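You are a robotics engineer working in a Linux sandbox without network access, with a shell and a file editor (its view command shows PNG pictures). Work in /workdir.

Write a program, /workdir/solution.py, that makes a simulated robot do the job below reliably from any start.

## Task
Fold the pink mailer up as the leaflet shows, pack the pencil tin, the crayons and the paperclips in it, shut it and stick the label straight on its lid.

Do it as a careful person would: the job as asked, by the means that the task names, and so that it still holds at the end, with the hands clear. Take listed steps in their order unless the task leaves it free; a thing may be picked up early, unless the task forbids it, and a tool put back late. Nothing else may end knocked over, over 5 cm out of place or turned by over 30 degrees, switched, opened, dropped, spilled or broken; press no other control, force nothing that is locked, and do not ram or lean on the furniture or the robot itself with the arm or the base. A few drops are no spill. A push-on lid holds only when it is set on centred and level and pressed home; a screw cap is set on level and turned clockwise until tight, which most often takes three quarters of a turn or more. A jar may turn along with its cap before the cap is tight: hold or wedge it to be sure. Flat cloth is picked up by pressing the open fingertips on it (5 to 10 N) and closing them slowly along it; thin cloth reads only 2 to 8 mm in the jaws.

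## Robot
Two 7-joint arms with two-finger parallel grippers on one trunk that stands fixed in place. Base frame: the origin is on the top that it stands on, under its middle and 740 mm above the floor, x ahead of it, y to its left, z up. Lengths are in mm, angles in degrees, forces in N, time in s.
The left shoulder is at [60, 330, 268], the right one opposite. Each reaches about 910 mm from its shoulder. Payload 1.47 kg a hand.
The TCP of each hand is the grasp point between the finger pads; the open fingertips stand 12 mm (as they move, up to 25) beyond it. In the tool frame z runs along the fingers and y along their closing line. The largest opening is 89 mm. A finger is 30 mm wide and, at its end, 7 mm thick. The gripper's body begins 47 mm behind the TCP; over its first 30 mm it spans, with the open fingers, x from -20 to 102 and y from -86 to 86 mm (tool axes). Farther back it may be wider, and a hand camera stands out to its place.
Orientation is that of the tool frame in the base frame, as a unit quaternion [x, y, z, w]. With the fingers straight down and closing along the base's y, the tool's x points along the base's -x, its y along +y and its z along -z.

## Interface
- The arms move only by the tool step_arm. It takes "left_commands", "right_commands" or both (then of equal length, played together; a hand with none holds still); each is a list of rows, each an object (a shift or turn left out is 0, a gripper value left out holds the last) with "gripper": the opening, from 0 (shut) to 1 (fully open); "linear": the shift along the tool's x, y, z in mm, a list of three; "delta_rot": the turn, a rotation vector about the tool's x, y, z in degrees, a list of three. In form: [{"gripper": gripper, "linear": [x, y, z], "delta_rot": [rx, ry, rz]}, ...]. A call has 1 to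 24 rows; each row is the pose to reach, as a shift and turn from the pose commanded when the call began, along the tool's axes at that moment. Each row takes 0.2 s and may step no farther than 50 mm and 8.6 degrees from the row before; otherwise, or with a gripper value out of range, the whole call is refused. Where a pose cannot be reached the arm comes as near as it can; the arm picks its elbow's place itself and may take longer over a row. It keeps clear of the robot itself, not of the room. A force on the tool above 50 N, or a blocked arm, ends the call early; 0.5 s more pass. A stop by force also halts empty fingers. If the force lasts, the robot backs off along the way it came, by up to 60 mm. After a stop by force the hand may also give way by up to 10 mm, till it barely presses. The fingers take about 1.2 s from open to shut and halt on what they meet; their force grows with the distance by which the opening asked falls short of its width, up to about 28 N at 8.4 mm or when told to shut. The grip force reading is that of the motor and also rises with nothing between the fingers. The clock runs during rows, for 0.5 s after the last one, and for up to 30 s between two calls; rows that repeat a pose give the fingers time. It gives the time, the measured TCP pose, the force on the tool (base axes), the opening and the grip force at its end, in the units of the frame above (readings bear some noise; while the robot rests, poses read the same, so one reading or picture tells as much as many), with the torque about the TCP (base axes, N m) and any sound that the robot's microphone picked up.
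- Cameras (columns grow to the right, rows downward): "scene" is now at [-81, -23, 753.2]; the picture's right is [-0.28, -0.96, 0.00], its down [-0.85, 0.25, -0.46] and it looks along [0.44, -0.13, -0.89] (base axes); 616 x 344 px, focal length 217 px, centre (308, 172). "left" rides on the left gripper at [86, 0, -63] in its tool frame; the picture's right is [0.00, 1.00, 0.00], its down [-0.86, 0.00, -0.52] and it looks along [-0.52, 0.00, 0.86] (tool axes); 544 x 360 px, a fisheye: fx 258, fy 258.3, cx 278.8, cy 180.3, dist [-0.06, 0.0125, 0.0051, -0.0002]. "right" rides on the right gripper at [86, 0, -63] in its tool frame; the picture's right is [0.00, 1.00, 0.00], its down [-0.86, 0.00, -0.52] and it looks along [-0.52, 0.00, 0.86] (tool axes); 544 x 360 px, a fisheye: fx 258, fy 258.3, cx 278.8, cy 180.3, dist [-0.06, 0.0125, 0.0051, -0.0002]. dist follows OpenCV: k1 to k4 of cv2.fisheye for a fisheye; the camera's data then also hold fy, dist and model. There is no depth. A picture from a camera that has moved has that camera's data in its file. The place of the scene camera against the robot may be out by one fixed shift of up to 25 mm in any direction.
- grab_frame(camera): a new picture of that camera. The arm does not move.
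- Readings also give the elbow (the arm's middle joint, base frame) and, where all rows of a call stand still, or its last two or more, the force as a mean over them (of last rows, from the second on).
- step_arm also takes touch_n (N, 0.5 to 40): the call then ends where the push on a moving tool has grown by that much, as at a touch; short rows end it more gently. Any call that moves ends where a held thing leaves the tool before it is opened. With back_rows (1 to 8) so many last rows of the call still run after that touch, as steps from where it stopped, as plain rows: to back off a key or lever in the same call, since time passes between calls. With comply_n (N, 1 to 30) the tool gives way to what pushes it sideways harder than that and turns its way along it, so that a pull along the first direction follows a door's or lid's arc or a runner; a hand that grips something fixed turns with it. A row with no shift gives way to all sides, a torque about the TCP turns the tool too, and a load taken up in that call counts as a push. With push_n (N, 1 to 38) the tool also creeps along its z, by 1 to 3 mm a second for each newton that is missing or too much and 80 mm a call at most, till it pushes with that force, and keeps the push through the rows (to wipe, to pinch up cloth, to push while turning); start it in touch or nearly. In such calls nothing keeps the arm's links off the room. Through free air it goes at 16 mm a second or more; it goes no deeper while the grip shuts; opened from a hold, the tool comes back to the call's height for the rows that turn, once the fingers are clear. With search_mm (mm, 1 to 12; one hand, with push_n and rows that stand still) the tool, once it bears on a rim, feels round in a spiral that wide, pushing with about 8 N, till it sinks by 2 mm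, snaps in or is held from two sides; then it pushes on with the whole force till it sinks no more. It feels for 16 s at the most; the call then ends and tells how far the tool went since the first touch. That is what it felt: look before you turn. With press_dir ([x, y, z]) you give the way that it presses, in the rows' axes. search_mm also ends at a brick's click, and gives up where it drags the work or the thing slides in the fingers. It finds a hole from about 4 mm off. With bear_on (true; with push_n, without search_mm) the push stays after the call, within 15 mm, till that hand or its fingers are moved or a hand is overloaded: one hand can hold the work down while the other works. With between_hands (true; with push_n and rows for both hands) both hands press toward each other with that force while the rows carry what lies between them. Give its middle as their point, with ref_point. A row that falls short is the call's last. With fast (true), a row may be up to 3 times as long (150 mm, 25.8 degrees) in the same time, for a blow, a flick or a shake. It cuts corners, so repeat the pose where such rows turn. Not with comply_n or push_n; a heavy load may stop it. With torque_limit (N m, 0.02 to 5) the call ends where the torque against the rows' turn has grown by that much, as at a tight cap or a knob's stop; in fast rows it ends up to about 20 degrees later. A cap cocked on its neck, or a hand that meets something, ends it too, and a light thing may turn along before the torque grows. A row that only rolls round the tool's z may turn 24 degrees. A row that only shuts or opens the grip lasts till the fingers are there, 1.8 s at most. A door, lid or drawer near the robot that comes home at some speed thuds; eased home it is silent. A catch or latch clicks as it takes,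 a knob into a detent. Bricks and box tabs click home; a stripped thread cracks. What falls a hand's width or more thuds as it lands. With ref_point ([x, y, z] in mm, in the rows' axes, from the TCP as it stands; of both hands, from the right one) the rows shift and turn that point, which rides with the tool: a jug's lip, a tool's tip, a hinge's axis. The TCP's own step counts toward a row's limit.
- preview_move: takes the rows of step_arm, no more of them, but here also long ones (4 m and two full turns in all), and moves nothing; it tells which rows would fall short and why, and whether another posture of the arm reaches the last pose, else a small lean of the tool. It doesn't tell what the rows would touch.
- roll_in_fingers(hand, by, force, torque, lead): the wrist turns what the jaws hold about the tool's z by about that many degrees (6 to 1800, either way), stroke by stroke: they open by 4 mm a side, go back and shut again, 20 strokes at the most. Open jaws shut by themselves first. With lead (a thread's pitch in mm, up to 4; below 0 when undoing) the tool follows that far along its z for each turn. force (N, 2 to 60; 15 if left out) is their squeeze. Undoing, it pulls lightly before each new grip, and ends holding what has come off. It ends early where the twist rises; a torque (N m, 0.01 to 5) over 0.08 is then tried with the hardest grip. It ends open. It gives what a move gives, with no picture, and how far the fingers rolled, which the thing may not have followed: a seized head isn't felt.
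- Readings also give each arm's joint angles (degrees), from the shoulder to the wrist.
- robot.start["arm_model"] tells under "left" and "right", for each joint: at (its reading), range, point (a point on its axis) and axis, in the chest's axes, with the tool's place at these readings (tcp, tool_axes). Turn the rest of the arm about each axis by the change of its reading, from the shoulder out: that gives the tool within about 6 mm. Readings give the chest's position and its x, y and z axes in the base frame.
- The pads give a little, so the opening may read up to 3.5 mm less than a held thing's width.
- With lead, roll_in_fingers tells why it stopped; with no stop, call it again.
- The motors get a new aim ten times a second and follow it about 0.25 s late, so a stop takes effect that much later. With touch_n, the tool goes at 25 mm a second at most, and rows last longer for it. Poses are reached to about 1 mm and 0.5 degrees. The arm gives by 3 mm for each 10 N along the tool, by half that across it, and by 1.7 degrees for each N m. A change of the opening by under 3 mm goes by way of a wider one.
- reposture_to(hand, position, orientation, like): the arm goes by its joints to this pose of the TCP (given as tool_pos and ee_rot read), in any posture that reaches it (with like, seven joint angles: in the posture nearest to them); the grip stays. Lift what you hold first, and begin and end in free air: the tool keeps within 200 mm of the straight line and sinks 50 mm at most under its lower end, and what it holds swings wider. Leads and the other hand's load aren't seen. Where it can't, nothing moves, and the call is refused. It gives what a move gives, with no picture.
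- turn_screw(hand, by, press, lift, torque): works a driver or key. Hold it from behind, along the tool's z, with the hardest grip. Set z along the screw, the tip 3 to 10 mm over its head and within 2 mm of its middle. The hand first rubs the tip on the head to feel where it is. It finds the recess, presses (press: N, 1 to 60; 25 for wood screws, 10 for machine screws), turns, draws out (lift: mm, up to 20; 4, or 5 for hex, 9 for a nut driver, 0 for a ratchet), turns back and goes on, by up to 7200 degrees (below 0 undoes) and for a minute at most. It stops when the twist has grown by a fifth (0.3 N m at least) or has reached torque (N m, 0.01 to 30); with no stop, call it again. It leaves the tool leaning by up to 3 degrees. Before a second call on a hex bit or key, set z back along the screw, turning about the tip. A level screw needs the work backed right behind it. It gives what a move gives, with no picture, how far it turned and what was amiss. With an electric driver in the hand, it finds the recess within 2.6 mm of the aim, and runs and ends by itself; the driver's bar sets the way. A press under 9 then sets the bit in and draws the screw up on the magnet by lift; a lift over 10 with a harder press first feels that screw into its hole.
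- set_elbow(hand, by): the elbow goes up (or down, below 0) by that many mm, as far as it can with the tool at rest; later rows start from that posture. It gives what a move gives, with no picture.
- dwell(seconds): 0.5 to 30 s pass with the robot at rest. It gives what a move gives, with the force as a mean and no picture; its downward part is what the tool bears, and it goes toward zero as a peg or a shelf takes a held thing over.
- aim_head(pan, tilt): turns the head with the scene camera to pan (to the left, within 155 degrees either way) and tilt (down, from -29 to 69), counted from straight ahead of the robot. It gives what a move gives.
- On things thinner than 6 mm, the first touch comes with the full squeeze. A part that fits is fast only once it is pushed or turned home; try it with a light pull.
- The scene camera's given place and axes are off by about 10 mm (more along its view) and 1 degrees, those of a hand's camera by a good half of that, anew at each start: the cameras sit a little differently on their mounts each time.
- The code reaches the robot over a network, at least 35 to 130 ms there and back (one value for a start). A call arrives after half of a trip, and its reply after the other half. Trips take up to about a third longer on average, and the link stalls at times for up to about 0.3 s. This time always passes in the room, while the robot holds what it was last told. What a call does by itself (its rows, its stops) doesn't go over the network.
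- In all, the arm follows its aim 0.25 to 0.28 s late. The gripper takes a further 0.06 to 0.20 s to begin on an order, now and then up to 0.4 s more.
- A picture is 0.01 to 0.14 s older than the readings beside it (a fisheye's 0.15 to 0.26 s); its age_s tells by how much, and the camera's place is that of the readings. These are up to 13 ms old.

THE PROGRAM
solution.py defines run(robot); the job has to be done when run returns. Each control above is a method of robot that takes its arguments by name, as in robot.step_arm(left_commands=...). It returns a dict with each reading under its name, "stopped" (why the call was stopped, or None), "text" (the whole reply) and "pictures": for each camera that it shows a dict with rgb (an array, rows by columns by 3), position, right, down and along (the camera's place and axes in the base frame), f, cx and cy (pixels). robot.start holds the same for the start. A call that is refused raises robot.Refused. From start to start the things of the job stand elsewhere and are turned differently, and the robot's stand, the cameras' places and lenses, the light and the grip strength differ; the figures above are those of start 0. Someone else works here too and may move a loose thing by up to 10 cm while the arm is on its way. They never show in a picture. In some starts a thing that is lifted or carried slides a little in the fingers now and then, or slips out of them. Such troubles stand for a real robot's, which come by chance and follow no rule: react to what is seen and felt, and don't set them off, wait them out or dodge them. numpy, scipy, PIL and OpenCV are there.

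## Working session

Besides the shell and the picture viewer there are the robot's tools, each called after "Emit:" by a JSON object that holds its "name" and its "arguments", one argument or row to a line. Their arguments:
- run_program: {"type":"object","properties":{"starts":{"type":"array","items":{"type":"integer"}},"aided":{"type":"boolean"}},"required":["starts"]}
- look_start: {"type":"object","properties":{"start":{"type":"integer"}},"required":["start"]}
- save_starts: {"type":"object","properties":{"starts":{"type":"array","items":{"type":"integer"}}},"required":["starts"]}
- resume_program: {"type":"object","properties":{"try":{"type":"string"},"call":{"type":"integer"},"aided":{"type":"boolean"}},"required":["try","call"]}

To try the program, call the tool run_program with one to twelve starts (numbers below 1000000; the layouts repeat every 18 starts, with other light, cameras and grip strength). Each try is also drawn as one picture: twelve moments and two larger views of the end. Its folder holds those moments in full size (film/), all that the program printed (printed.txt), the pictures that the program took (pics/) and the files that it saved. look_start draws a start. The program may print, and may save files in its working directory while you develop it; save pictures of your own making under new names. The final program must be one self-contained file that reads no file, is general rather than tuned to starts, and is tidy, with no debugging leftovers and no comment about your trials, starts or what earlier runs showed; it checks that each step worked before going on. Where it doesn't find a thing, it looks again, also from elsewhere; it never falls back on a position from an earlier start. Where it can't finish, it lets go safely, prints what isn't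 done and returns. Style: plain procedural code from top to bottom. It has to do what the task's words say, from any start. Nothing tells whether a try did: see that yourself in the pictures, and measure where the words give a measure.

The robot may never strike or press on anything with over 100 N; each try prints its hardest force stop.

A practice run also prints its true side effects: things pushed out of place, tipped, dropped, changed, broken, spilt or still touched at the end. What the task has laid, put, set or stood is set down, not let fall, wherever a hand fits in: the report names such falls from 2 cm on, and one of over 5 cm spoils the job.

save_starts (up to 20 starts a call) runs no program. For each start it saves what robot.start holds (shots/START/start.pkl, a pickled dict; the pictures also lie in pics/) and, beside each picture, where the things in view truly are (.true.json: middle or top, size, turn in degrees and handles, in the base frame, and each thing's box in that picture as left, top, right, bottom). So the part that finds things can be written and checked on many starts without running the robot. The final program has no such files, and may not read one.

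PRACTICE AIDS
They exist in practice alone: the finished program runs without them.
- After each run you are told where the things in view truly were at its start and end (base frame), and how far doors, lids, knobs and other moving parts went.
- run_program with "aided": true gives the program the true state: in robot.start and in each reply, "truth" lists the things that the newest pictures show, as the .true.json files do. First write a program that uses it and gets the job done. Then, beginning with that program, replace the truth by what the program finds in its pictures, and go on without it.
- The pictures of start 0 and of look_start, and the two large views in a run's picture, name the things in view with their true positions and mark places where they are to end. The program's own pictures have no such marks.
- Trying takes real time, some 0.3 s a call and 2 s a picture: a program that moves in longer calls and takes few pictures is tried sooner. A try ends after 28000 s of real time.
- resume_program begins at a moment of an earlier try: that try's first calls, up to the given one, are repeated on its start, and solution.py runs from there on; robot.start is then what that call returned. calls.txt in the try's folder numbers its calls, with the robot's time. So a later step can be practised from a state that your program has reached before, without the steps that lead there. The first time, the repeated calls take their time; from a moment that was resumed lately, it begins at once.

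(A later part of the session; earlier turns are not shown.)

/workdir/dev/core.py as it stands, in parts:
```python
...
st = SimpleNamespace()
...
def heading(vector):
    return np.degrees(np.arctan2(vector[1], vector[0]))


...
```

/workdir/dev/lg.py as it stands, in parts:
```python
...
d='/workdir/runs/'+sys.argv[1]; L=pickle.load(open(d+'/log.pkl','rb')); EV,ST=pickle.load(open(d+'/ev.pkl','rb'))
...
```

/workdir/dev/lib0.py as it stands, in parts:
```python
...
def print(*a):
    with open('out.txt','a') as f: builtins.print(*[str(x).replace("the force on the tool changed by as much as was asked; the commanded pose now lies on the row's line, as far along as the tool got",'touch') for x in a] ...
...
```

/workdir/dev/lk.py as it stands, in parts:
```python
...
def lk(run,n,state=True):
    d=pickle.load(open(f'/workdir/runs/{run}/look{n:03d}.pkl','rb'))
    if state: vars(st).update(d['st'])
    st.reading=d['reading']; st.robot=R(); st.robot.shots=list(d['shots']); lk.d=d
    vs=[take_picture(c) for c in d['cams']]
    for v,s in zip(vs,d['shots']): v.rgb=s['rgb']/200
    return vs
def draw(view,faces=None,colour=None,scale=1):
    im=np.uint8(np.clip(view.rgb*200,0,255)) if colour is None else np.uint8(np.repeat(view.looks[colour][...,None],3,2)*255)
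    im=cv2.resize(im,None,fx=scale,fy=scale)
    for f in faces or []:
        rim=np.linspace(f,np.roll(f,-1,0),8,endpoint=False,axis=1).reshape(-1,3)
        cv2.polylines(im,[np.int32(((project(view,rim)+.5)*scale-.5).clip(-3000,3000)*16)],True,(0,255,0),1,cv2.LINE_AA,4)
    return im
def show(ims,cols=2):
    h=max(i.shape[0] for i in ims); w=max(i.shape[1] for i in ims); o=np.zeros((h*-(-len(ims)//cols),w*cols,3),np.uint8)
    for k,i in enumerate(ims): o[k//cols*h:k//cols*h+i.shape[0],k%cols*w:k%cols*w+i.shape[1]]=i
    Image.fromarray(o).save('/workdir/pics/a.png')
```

```bash
cd /workdir && sed -n 1,30p dev/core.py; sed -n 228,420p dev/core.py; cat dev/lg.py dev/lk.py dev/dbg.py
```

```text
"""Fold the pink mailer, pack it, shut it and label it.

Lengths are in mm, angles in degrees, forces in N. Poses are 4 x 4 matrices.
The mailer's own frame has its origin on the table under the middle of its floor,
u along its length, v toward its lid and z up.
"""
from itertools import product
from types import SimpleNamespace

import cv2
import numpy as np
from scipy.ndimage import label as label_patches, map_coordinates
from scipy.optimize import least_squares
from scipy.spatial import ConvexHull
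from scipy.spatial.distance import cdist
from scipy.spatial.transform import Rotation

HANDS = ('left', 'right')
OTHER = {'left': 'right', 'right': 'left'}
OPEN = 89.0
U, V, UP = np.eye(3)

st = SimpleNamespace()


class Failed(Exception):
    """A step did not work, and the job cannot go on."""


# ---------------------------------------------------------------- geometry

# ---------------------------------------------------------------- moving

def note(reply):
    """Keep the readings of a reply. A stop sets both hands' aims back to where they are."""
    st.reading = reply
    st.clicks += reply.get('heard', '').count('click')
    if reply['stopped']:
        st.aim = {hand: tool_pose(hand) for hand in HANDS}
    return reply


def tool_pose(hand):
    return pose(st.reading[hand + '_tool_pos'], Rotation.from_quat(st.reading[hand + '_ee_rot']).as_matrix())


def posture(hand):
    return np.array(st.reading[hand + '_joint angles'])


def width(hand):
    return st.reading[hand + '_width']


def force(hand):
    return np.array(st.reading.get(hand + '_mean force', st.reading[hand + '_contact_force']))


def move(hand, path, step=40.0, rest=0, **options):
    """Take a hand along a path of (pose, opening) in steps of at most so many mm; tell whether it stopped early.

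    The last pose is held for rest more rows, which gives a mean force.
    """
    st.bearing.pop(hand, None)
    rows, last = [], st.aim[hand]
    for target, opening in path:
        shift = target[:3, 3] - last[:3, 3]
        twist = spin_of(last[:3, :3].T @ target[:3, :3])
        count = int(max(np.linalg.norm(shift) / step, np.linalg.norm(twist) / 8)) + 1
        rows += [(pose(last[:3, 3] + shift * part, last[:3, :3] @ spin(twist * part)), opening)
                 for part in np.arange(1, count + 1) / count]
        last = target
    rows += rows[-1:] * rest
    while rows:
        count = len(rows) if len(rows) <= 24 else min(24, len(rows) - rest - 1)
        origin = np.linalg.inv(st.aim[hand])
        commands = [{'linear': (origin @ target)[:3, 3].tolist(),
                     'delta_rot': spin_of((origin @ target)[:3, :3]).tolist(),
                     'gripper': float(np.clip(opening / OPEN, 0, 1))} for target, opening in rows[:count]]
        reply = note(st.robot.step_arm(**{hand + '_commands': commands}, **options))
        st.opening[hand] = rows[count - 1][1]
        if reply['stopped']:
            for other, newtons in list(st.bearing.items()):
                if f'({other} hand)' in reply['stopped'] or force(other)[2] < newtons / 2:
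                    bear_down(other, newtons)
            if 'held thing' not in reply['stopped']:
                return True
            gaps = [np.linalg.norm((target - st.aim[hand])[:3] * [50, 50, 50, 1]) for target, _ in rows[:count]]
            count = int(np.argmin(gaps))
        elif any(key.startswith(hand + ' hand out of reach') for key in reply):
            st.aim[hand] = tool_pose(hand)
            return True
        else:
            st.aim[hand] = rows[count - 1][0]
        rows = rows[count:]
    return False


def settle(hand):
    """In free air, take the hand's measured pose for its aim if the two have come apart."""
    gap = np.linalg.inv(st.aim[hand]) @ tool_pose(hand)
    if np.linalg.norm(gap[:3, 3]) > 1 or np.linalg.norm(spin_of(gap[:3, :3])) > 0.5:
        st.aim[hand] = tool_pose(hand)


def shift(hand, by, opening=None, **options):
    opening = st.opening[hand] if opening is None else opening
    return move(hand, [(pose(by) @ st.aim[hand], opening)], **options)


def grip(hand, opening):
    shift(hand, (0, 0, 0), opening)
    return width(hand)


def wait(seconds):
    note(st.robot.dwell(seconds=seconds))


def pressing(hand, newtons):
    """The options that make a hand press straight down through a move and after it."""
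    return {'push_n': newtons, 'bear_on': True, 'press_dir': (-st.aim[hand][2, :3]).tolist()}


def bear_down(hand, newtons):
    """Press straight down on what lies just under the fingertips, and keep pressing."""
    for _ in range(2):
        shift(hand, (0, 0, 0), rest=7, comply_n=2, **pressing(hand, newtons))
        if force(hand)[2] > 0.6 * newtons:
            st.bearing[hand] = newtons
            return
    raise Failed(f'the {hand} hand found nothing to press on')


def reposture(hand, joints, target=None, halvings=2):
    """Go by the joints to a posture, by halves where the tool would swing wide; tell whether the arm got there."""
    track = np.linspace(posture(hand), joints, 13)
    places, axes = forward(hand, track)[:2]
    swing = np.linalg.norm(places - np.linspace(places[0], places[-1], 13), axis=1).max()
    sink = places[[0, -1], 2].min() - places[:, 2].min()
    if halvings and (swing > 160 or sink > 35):
        return reposture(hand, track[6], None, halvings - 1) and reposture(hand, joints, target, halvings - 1)
    if target is None:
        target = pose(places[-1], axes[-1])
    try:
        reply = note(st.robot.reposture_to(
            hand=hand, position=target[:3, 3].tolist(), like=joints.tolist(),
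            orientation=Rotation.from_matrix(target[:3, :3]).as_quat().tolist()))
    except st.robot.Refused:
        way = [pose(*stop) for stop in zip(places[1:-1], axes[1:-1])] + [target]
        return not move(hand, [(stop, st.opening[hand]) for stop in way])
    if not reply['stopped']:
        st.aim[hand] = target
        settle(hand)
    return not reply['stopped']


def routes(hand, goal, load):
    """Ways from the arm's posture to another, as the postures passed on the way, the best one first.

    A load, given by its radius, is kept low and over the table.
    """
    now = posture(hand)

    def raised(joints, by, ahead=0):
        place, axes = forward(hand, joints[None])[:2]
        return inverse(hand, pose(place[0] + (ahead, 0, by), axes[0]), joints[None], 12)[0][0]

    def upright(joints):
        return np.array([joints[0] + joints[2], -20, 0, 105, joints[4] / 2, 80, joints[6]])

    ways = [[]] + [[raised((now + goal) / 2, *by)] for by in ((80, 0), (180, 0), (0, 70), (0, -70), (60, -130))]
    ways += [[raised(now, up), raised(goal, down)] for up, down in ((100, 100), (60, 200), (200, 60), (220, 220))]
    ways += [[upright((now + goal) / 2)], [raised(now, 150), upright((now + goal) / 2), raised(goal, 150)]]
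    costs = []
    for way in ways:
        stops = [now, *way, goal]
        track = np.vstack([np.linspace(a, b, 16) for a, b in zip(stops, stops[1:])])
        places, axes = forward(hand, track)[:2]
        blocks = [*robot_blocks(), *st.blocks.values(), *mailer_blocks()]
        gaps = np.minimum.reduce([
            arm_room(hand, track), room(hand_balls(map(pose, places, axes), width(hand)), blocks, OTHER[hand]),
            room(((places + axes[:, :, 2] * 20)[:, None], load), blocks, OTHER[hand]), places[:, 2] - load - 20])
        from_ends = [gaps[end] + 0.5 * abs(track - track[end]).max(1) for end in (0, -1)]
        lack = np.minimum(np.minimum(*from_ends), 35) - gaps
        hazard = max(40 - table_room(places).min(), 0) / 3 + places[:, 2].max() / 15 if load > 20 else 0
        costs.append(max(lack.max(), 5) + 2 * len(way) + hazard)
    return [ways[i] for i in np.argsort(costs)]


def travel(hand, path, load=20.0):
    """Bring a hand through free air to the start of a path, in a posture that suits the whole path."""
    target, opening = path[0]
    if abs(opening - st.opening[hand]) > 1:
        grip(hand, opening)
    if len(path) == 1 and np.allclose(target[:3] * [30, 30, 30, 1], st.aim[hand][:3] * [30, 30, 30, 1], atol=4):
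        return
    postures, margins = rate_postures(hand, path, load / 500)
    if margins[0] < -25:
        raise Failed(f'the {hand} hand cannot reach its work')
    for attempt in range(6):
        way = routes(hand, postures[0], load)[attempt]
        if all(reposture(hand, joints) for joints in way) and reposture(hand, postures[0], target):
            return
    raise Failed(f'the {hand} arm found no way to its work')


def parking(hand, swing):
    """A hand's pose high in front of its own shoulder, where its camera sees that half of the table.

    Swung far outward, the arm stands taller, which takes its elbow out of the other arm's way.
    """
    shoulder = np.array(st.model[hand]['point'][0])
    outward = spin(UP * swing * np.sign(shoulder[1])) @ U
    reach, height = (340, 340) if swing < 60 else (400, 510)
    return pose(shoulder + reach * outward + height * UP, tool_axes(-UP, outward))


def park(hand, swing=6):
    travel(hand, [(parking(hand, swing), 0)])
"""python dev/lg.py run_dir from to : calls with tip positions in the mailer frame"""
import sys,pickle,numpy as np
sys.path.insert(0,'/workdir'); import solution as S
from scipy.spatial.transform import Rotation as R
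d='/workdir/runs/'+sys.argv[1]; L=pickle.load(open(d+'/log.pkl','rb')); EV,ST=pickle.load(open(d+'/ev.pkl','rb'))
a,b=int(sys.argv[2]),int(sys.argv[3]); J=len(sys.argv)>4; last={}
for n,name,kw,r in L:
    tr={S.SH[t['name'].replace('pink mailer ','')]:t['now'] for t in r.get('truth',[]) if t['name'].replace('pink mailer ','') in S.SH}
    ch=' '.join(f'{k}{v:.0f}' for k,v in tr.items() if abs(v-last.get(k,0))>1.5); last.update({k:v for k,v in tr.items() if abs(v-last.get(k,0))>1.5})
    if not a<=n<=b or name=='grab_frame': continue
    M=([EV[0]]+[e for e in EV if e['n']<=n])[-1]['mailer']; out=''
    hs=[h for h in S.HANDS if h+'_commands' in kw or kw.get('hand')==h]
    for h in hs:
        T=S.pose(r[h+'_tool_pos'],R.from_quat(r[h+'_ee_rot']).as_matrix()); w=r[h+'_width']; tip=S.carry(np.linalg.inv(M)@T,(0,0,S.tip_reach(min(w,89))))
        F=M[:3,:3].T@r.get(h+'_mean force',r[h+'_contact_force'])
        out+=f"{h[0].upper()} tip{tip.round(1).tolist()} w{w:.0f} F{F.round(1).tolist()}".replace(', ',',')+(' '+str(np.round(r[h+'_joint angles']).astype(int).tolist()).replace(', ',',') if J else '')
    print(n,name[:4],f"{r['time']:.0f}",out,' '.join(k for k in kw if k.endswith('_n')),ch,(r.get('stopped') or '')[:40],r.get('heard',''))
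"""offline access to lookNNN.pkl"""
import sys,pickle,numpy as np,cv2
sys.path.insert(0,'/workdir'); import solution as S
from solution import *
from PIL import Image
class R:
    def grab_frame(s,camera): return {'pictures':{camera:s.shots.pop(0)}}
def lk(run,n,state=True):
    d=pickle.load(open(f'/workdir/runs/{run}/look{n:03d}.pkl','rb'))
    if state: vars(st).update(d['st'])
    st.reading=d['reading']; st.robot=R(); st.robot.shots=list(d['shots']); lk.d=d
    vs=[take_picture(c) for c in d['cams']]
    for v,s in zip(vs,d['shots']): v.rgb=s['rgb']/200
    return vs
def draw(view,faces=None,colour=None,scale=1):
    im=np.uint8(np.clip(view.rgb*200,0,255)) if colour is None else np.uint8(np.repeat(view.looks[colour][...,None],3,2)*255)
    im=cv2.resize(im,None,fx=scale,fy=scale)
    for f in faces or []:
        rim=np.linspace(f,np.roll(f,-1,0),8,endpoint=False,axis=1).reshape(-1,3)
        cv2.polylines(im,[np.int32(((project(view,rim)+.5)*scale-.5).clip(-3000,3000)*16)],True,(0,255,0),1,cv2.LINE_AA,4)
    return im
def show(ims,cols=2):
    h=max(i.shape[0] for i in ims); w=max(i.shape[1] for i in ims); o=np.zeros((h*-(-len(ims)//cols),w*cols,3),np.uint8)
    for k,i in enumerate(ims): o[k//cols*h:k//cols*h+i.shape[0],k%cols*w:k%cols*w+i.shape[1]]=i
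    Image.fromarray(o).save('/workdir/pics/a.png')

# ================================================================ DEV ONLY
import pickle, builtins, time as _time, traceback
LOG=[]; TR={}; SHOWN={}
def P(*a):
    with open('out.txt','a') as f: builtins.print(*a,file=f)
class Spy:
    def __init__(s,r):
        s.r=r; s.start=dict(r.start); s.Refused=r.Refused; s.n=0; s.shots=[]; s.t=r.start.get('time',0)
        s.start.setdefault('arm_model',MODEL); s.seen(s.start)
    def seen(s,r):
        s.t=r.get('time',s.t)
        for t in r.get('truth',[]): TR[t['name'].replace('pink mailer ','')]=dict(t,t=s.t)
    def __getattr__(s,name):
        def f(**kw):
            try: r=getattr(s.r,name)(**kw)
            except s.r.Refused as e:
                s.n+=1; P(f'  #{s.n} REFUSED',name,str(e)[:150],np.round(kw.get('position',0)),np.round(kw.get('like',0))); raise
            s.n+=1; s.seen(r)
            if name=='grab_frame': s.shots.append(r['pictures'][kw['camera']])
            LOG.append((s.n,name,kw,{k:v for k,v in r.items() if k not in('pictures','text')}))
            ex={k:v for k,v in r.items() if not k.startswith(('left_','right_','chest','head','left joints','right joints','stopped','stops so')) and k not in('text','time','truth','pictures','taken')}
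            if ex: P(f'  #{s.n} EXTRA',str(ex)[:250])
            if r.get('stopped') and 'as was asked' not in r['stopped']: P(f'  #{s.n} STOP',r['stopped'][:130])
            if name=='reposture_to':
                d=np.array(r[kw['hand']+'_joint angles'])-kw['like']
                if abs(d).max()>15: P(f'  #{s.n} posture',kw['hand'],np.round(kw['like']),'got',r[kw['hand']+'_joint angles'])
            return r
        return f
MODEL= {'left': {'at': [41.91, 4.95, 7.93, 95.48, -0.69, 79.62, -130.06], 'range': [[-175.0, 175.0], [-116.0, 118.0], [-175.0, 175.0], [-3.0, 181.0], [-175.0, 175.0], [-95.0, 178.0], [-175.0, 175.0]], 'point': [[60.0, 330.0, 0.0], [60.0, 330.0, 0.0], [78.8, 313.1, 291.9], [112.5, 273.1, 287.5], [339.1, 5.2, 302.0], [339.1, 5.2, 302.0], [388.0, -53.0, 205.0]], 'axis': [[0.0, 0.0, -1.0], [0.668, 0.7442, 0.0], [-0.0642, 0.0576, -0.9963], [0.7639, 0.6452, -0.0119], [-0.6331, 0.7528, 0.1802], [0.7654, 0.6436, 0.0], [0.0, 0.0, 1.0]], 'slides': [False, False, False, False, False, False, False], 'tcp': [388.0, -53.0, 55.2], 'tool_axes': [[-1.0, 0.0, 0.0], [0.0, 1.0, 0.0], [0.0, 0.0, -1.0]]}, 'right': {'at': [-89.46, -14.88, 0.58, 124.01, 0.15, 70.87, 91.05], 'range': [[-175.0, 175.0], [-116.0, 118.0], [-175.0, 175.0], [-3.0, 181.0], [-175.0, 175.0], [-95.0, 178.0], [-175.0, 175.0]], 'point': [[60.0, -330.0, 0.0], [60.0, -330.0, 0.0], [59.3, -254.8, 283.2], [60.3, -305.5, 296.7], [66.9, -654.4, 257.6], [66.9, -654.4, 257.6], [68.3, -730.4, 160.6]], 'axis': [[0.0, 0.0, 1.0], [1.0, 0.0095, 0.0], [-0.0024, 0.2567, 0.9665], [0.9998, 0.0193, -0.0026], [0.0173, -0.9446, -0.3278], [0.9998, 0.0184, 0.0], [0.0, 0.0, -1.0]], 'slides': [False, False, False, False, False, False, False], 'tcp': [68.3, -730.4, 10.8], 'tool_axes': [[-1.0, 0.0, 0.0], [0.0, 1.0, 0.0],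 [0.0, 0.0, -1.0]]}}
FLAT={'pink mailer':(0,0),'front wall':(0,-64),'back wall':(0,64),'right outer wall':(108,0),'left outer wall':(-108,0)}
def true_frame():
    now=st.robot.t; A=[];B=[];w=0
    for n,uv in FLAT.items():
        if n in TR and TR[n]['t']==now:
            A.append(complex(*uv)); B.append(complex(*TR[n].get('pivot',TR[n]['centre'])[:2]))
            if 'axis' in TR[n]: w+=4000*complex(*TR[n]['axis'][:2])/(complex(*uv)/abs(complex(*uv))*-1j)
    if not A: return None
    A=np.array(A);B=np.array(B); w+=np.sum((B-B.mean())*np.conj(A-A.mean()))
    if TR['pink mailer']['t']==now: w+=3000*np.exp(1j*np.radians(TR['pink mailer']['yaw']))
    w/=abs(w); c=B.mean()-w*A.mean()
    return flat_pose(c.real,c.imag,np.degrees(np.angle(w)))
SH={'front wall':'F','back wall':'B','lid':'L','tuck flap':'T'}
for _s in('left','right'):
    for _n,_k in (('front ear','fe'),('back ear','be'),('outer wall','o'),('wall top','t'),('inner wall','i'),('lid wing','w')): SH[_s+' '+_n]=('+' if _s=='right' else '-')+_k
EV=[]; STATES={}; FIT=[]; VIEWS=[]; RESUME=None
def D(tag):
    now=st.robot.t; T=true_frame(); B=st.mailer; s=''; E=None
    if T is not None: E=np.linalg.inv(B)@T; E=(E[0,3],E[1,3],heading(E[:,0])); s="d(%.0f,%.0f,%.1f)"%E
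    m=TR.get('pink mailer')
    if m and m['t']==now and (m['tilt']>1 or m['centre'][2]>3): s+=f" z{m['centre'][2]:.0f} tilt{m['tilt']}"
    for n in ('lid','left back ear','right back ear'):
        if 'back wall' in TR and TR['back wall']['t']!=now and n in TR and TR[n]['t']==now:
            q=carry(np.linalg.inv(B if T is None else T),TR[n]['pivot']); TR['back wall']=dict(TR['back wall'],t=now+1e-9,now=heading((q[1]-64,q[2]-1.5))); break
    ch=[n for n in SH if n in TR and abs(TR[n]['now']-SHOWN.get(n,0))>2]
    a=' '.join(f"{SH[n]}{TR[n]['now']:.0f}" for n in ch); SHOWN.update({n:TR[n]['now'] for n in ch})
    f=' '.join(h[0].upper()+str((B[:3,:3].T@force(h)).round(1).tolist()).replace(' ','') for h in HANDS if np.linalg.norm(force(h))>(.4 if 'overb' in tag else 2))
    P(f"#{st.robot.n} {now:.0f}s {tag} {s} {a} {f}")
    EV.append(dict(n=st.robot.n,t=now,tag=tag,err=E,truth=dict(TR),mailer=B,folds=dict(st.folds),F={h:B[:3,:3].T@force(h) for h in HANDS}))
    STATES[st.robot.n]=pickle.dumps({k:v for k,v in vars(st).items() if k not in('robot','reading')})
    if m and m['centre'][2]<-10: raise Failed('fell')
def key(k): return k[0] if isinstance(k,str) else '-+'[k[1]>0]+k[0][0]
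def hook(name):
    g=globals()[name]
    def f(*a,**k):
        n0=len(FIT); r=g(*a,**k); x=' '.join(str(v)[:5] for v in a[:1] if isinstance(v,(str,int)))
        if isinstance(r,(bool,np.bool_)): x+=' ok' if r else ' NO'
        if name=='see_mailer': x+=f" q{FIT[-1]:.2f}{'!'*(len(FIT)-n0-1)} <"+' '.join(f'{key(n)}{v:.0f}' for n,v in st.folds.items() if n in a[1:])+'>'
        if name=='spot':
            x+=f' q{max(FIT[n0:]):.2f}'
            if r and a[0] in TR: t=TR[a[0]]; p=st.places[a[0]]; x+=' e(%.0f,%.0f,%.0f)'%(*(p[:2,3]-t['centre'][:2]),wrap(heading(p[:,0])-t['yaw'],360 if a[0]=='label' else 180))+f' z{p[2,3]:.0f}'*bool(p[2,3]>1)
        if name=='feel_edge': x+=' bite%.0f z%.1f'%(r[0],tip_height(a[0]))
        if name=='choose_workplace': x+=' %.0f,%.0f,%.0f'%(*r[-1][:2,3],heading(r[-1][:,0]))+' gap%.0f'%min(room((carry(p,np.vstack([np.linspace(f,np.roll(f,1,0),20).reshape(-1,3) for f in mailer_faces({'front':90})])+7*UP)[None],0),list(st.blocks.values()))[0] for p in r)
        if name=='turn_blank': x+=' %.0f,%.0f,%.0f'%(*st.mailer[:2,3],heading(st.mailer[:,0]))+(' leaflet %s %.0f'%(st.blocks['leaflet'][0][:3,3].round(),heading(st.blocks['leaflet'][0][:,0])) if 'leaflet' in st.blocks else '')
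        if name=='see_label': x+=' q%.2f %s'%(FIT[-1],None if r is None else r.round(1))
        if name=='plan_peeling': x+=str(r)
        if name=='plan_grasp': x+=f' {r.hand} lean{r.lean} {r.opening} s{r.score:.0f}'+(' ASIDE%.0f,%.0f'%tuple(r.goal[:2,3]))*r.aside
        if name=='slide_in_fingers': x+=f' {r}'
        if name in('pack','stick_label','peel_label'):
            t=TR.get(a[0] if a else 'label')
            if t: x+=f" at{carry(np.linalg.inv(st.mailer),t['centre']).round()} yaw{wrap(t['yaw']-heading(st.mailer[:,0])):.0f} tilt{t['tilt']}"
        D(name+' '+x); return r
    globals()[name]=f
for _n in 'slide_in_fingers tip_flat drag_out hold_floor turn_blank spot see_mailer take_front_wall overbend feel_edge prise raise_front_wall choose_workplace move_to_workplace fold_ears_at raise_side right_lid roll_side pack crease_tuck_flap lower_lid press_lid_home plan_grasp plan_peeling see_label peel_label stick_label'.split(): hook(_n)
_fit=fit_outline
def fit_outline(*a,**k):
    r=_fit(*a,**k); FIT.append(r[1]); return r
_look=look
def look(*c):
    n=len(st.robot.shots); r=_look(*c)
    pickle.dump(dict(shots=st.robot.shots[n:],cams=c,reading={k:v for k,v in st.reading.items() if k not in('pictures','text')},truth=dict(TR),frame=true_frame(),st={k:v for k,v in vars(st).items() if k not in('robot','reading')}),open(f'look{st.robot.n:03d}.pkl','wb')); return r
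_run=run
def run(robot):
    t0=_time.time(); robot=Spy(robot); bp=builtins.print
    globals()['print']=lambda *a:(bp(*a),P(*a))
    try:
        if RESUME:
            vars(st).update(pickle.loads(RESUME)); st.robot=robot; wait(0.5); resumed()
        else: _run(robot)
    except Exception: P(traceback.format_exc()[-900:])
    P('end',round(robot.t),'real',round(_time.time()-t0),'cpu',round(_time.process_time()))
    pickle.dump(LOG,open('log.pkl','wb')); pickle.dump((EV,STATES),open('ev.pkl','wb'))
```

```bash
cd /workdir && python dev/lg.py 088_start132 314 333 j; python - <<'E'
import sys; sys.path.insert(0,'dev')
from lk import *
ims=[]
for n in (321,331,338):
    vs=lk('088_start132',n); ims+=[draw(v) for v in vs]
    print(n, st.mailer[:3,3].round(), heading(st.mailer[:,0]), lk.d['truth']['pencil tin'])
show(ims,3)
E
```

```text
315 step 592 L tip[-33.1,0.9,171.2] w80 F[-0.0,-0.0,-0.2] [116,-27,-75,128,-18,68,58]    
316 repo 595 L tip[-130.6,54.0,441.5] w80 F[0.1,0.6,-0.2] [60,-20,1,105,-13,80,-46]    
317 repo 598 L tip[-290.4,159.1,122.3] w80 F[-0.9,0.3,0.5] [17,34,65,109,-37,59,-149]    
318 step 600 L tip[-276.8,347.3,123.2] w80 F[0.5,-0.0,-0.2] [33,30,68,114,-35,57,-129]    
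319 dwel 601     
322 step 603 L tip[-277.6,345.9,51.9] w80 F[0.2,-0.0,-0.1] [39,37,59,117,-44,49,-123]    
323 step 605 L tip[-278.3,345.7,13.1] w80 F[0.1,-0.6,0.2] [43,41,54,117,-49,46,-120] touch_n   
324 step 607 L tip[-279.3,346.4,7.4] w50 F[0.4,-0.3,2.7] [43,41,54,117,-48,46,-120]    
325 step 610 L tip[-290.6,158.0,116.0] w50 F[0.0,0.0,-0.3] [17,34,65,109,-37,59,-150]    
326 repo 612 L tip[-290.6,157.3,316.2] w50 F[-0.7,-0.0,-0.6] [15,24,74,86,-24,86,-158]    
327 repo 615 L tip[-42.6,-15.7,295.9] w16 F[1.4,-2.4,-3.0] [97,-14,-52,109,-10,87,-64]   stopped (left hand): the held thing left thud
328 repo 616 L tip[-14.3,-30.9,314.9] w0 F[0.2,0.1,0.5] [102,-21,-57,108,-16,90,-48]    
329 repo 618 L tip[-8.3,-9.2,151.0] w0 F[-0.6,0.8,-0.4] [114,-32,-74,131,-27,69,-28]    
330 dwel 619     
332 repo 624 L tip[243.1,-59.4,316.0] w0 F[-0.4,0.2,-0.6] [-6,-27,0,124,0,83,0]    
333 repo 626 R tip[-658.9,-68.3,365.5] w0 F[1.5,0.1,-0.5] [-53,1,22,89,10,93,34]    
321 [357. 119.   0.] 94.31641939553555 {'name': 'pencil tin', 'centre': [33.0, -186.0, 8.0], 'size': [125.0, 50.0, 16.0], 'yaw': 92.0, 'tilt': 0, 'foot_top_z': [0.0, 16.0], 't': 600.8}
331 [357. 119.   0.] 94.31641939553555 {'name': 'pencil tin', 'centre': [371.0, 96.0, 27.0], 'size': [125.0, 50.0, 16.0], 'yaw': -110.0, 'tilt': 1, 'foot_top_z': [18.0, 37.0], 't': 618.8}
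338 [357. 119.   0.] 94.31641939553555 {'name': 'pencil tin', 'centre': [371.0, 96.0, 27.0], 'size': [125.0, 50.0, 16.0], 'yaw': -110.0, 'tilt': 1, 'foot_top_z': [18.0, 37.0], 't': 629.4}
```

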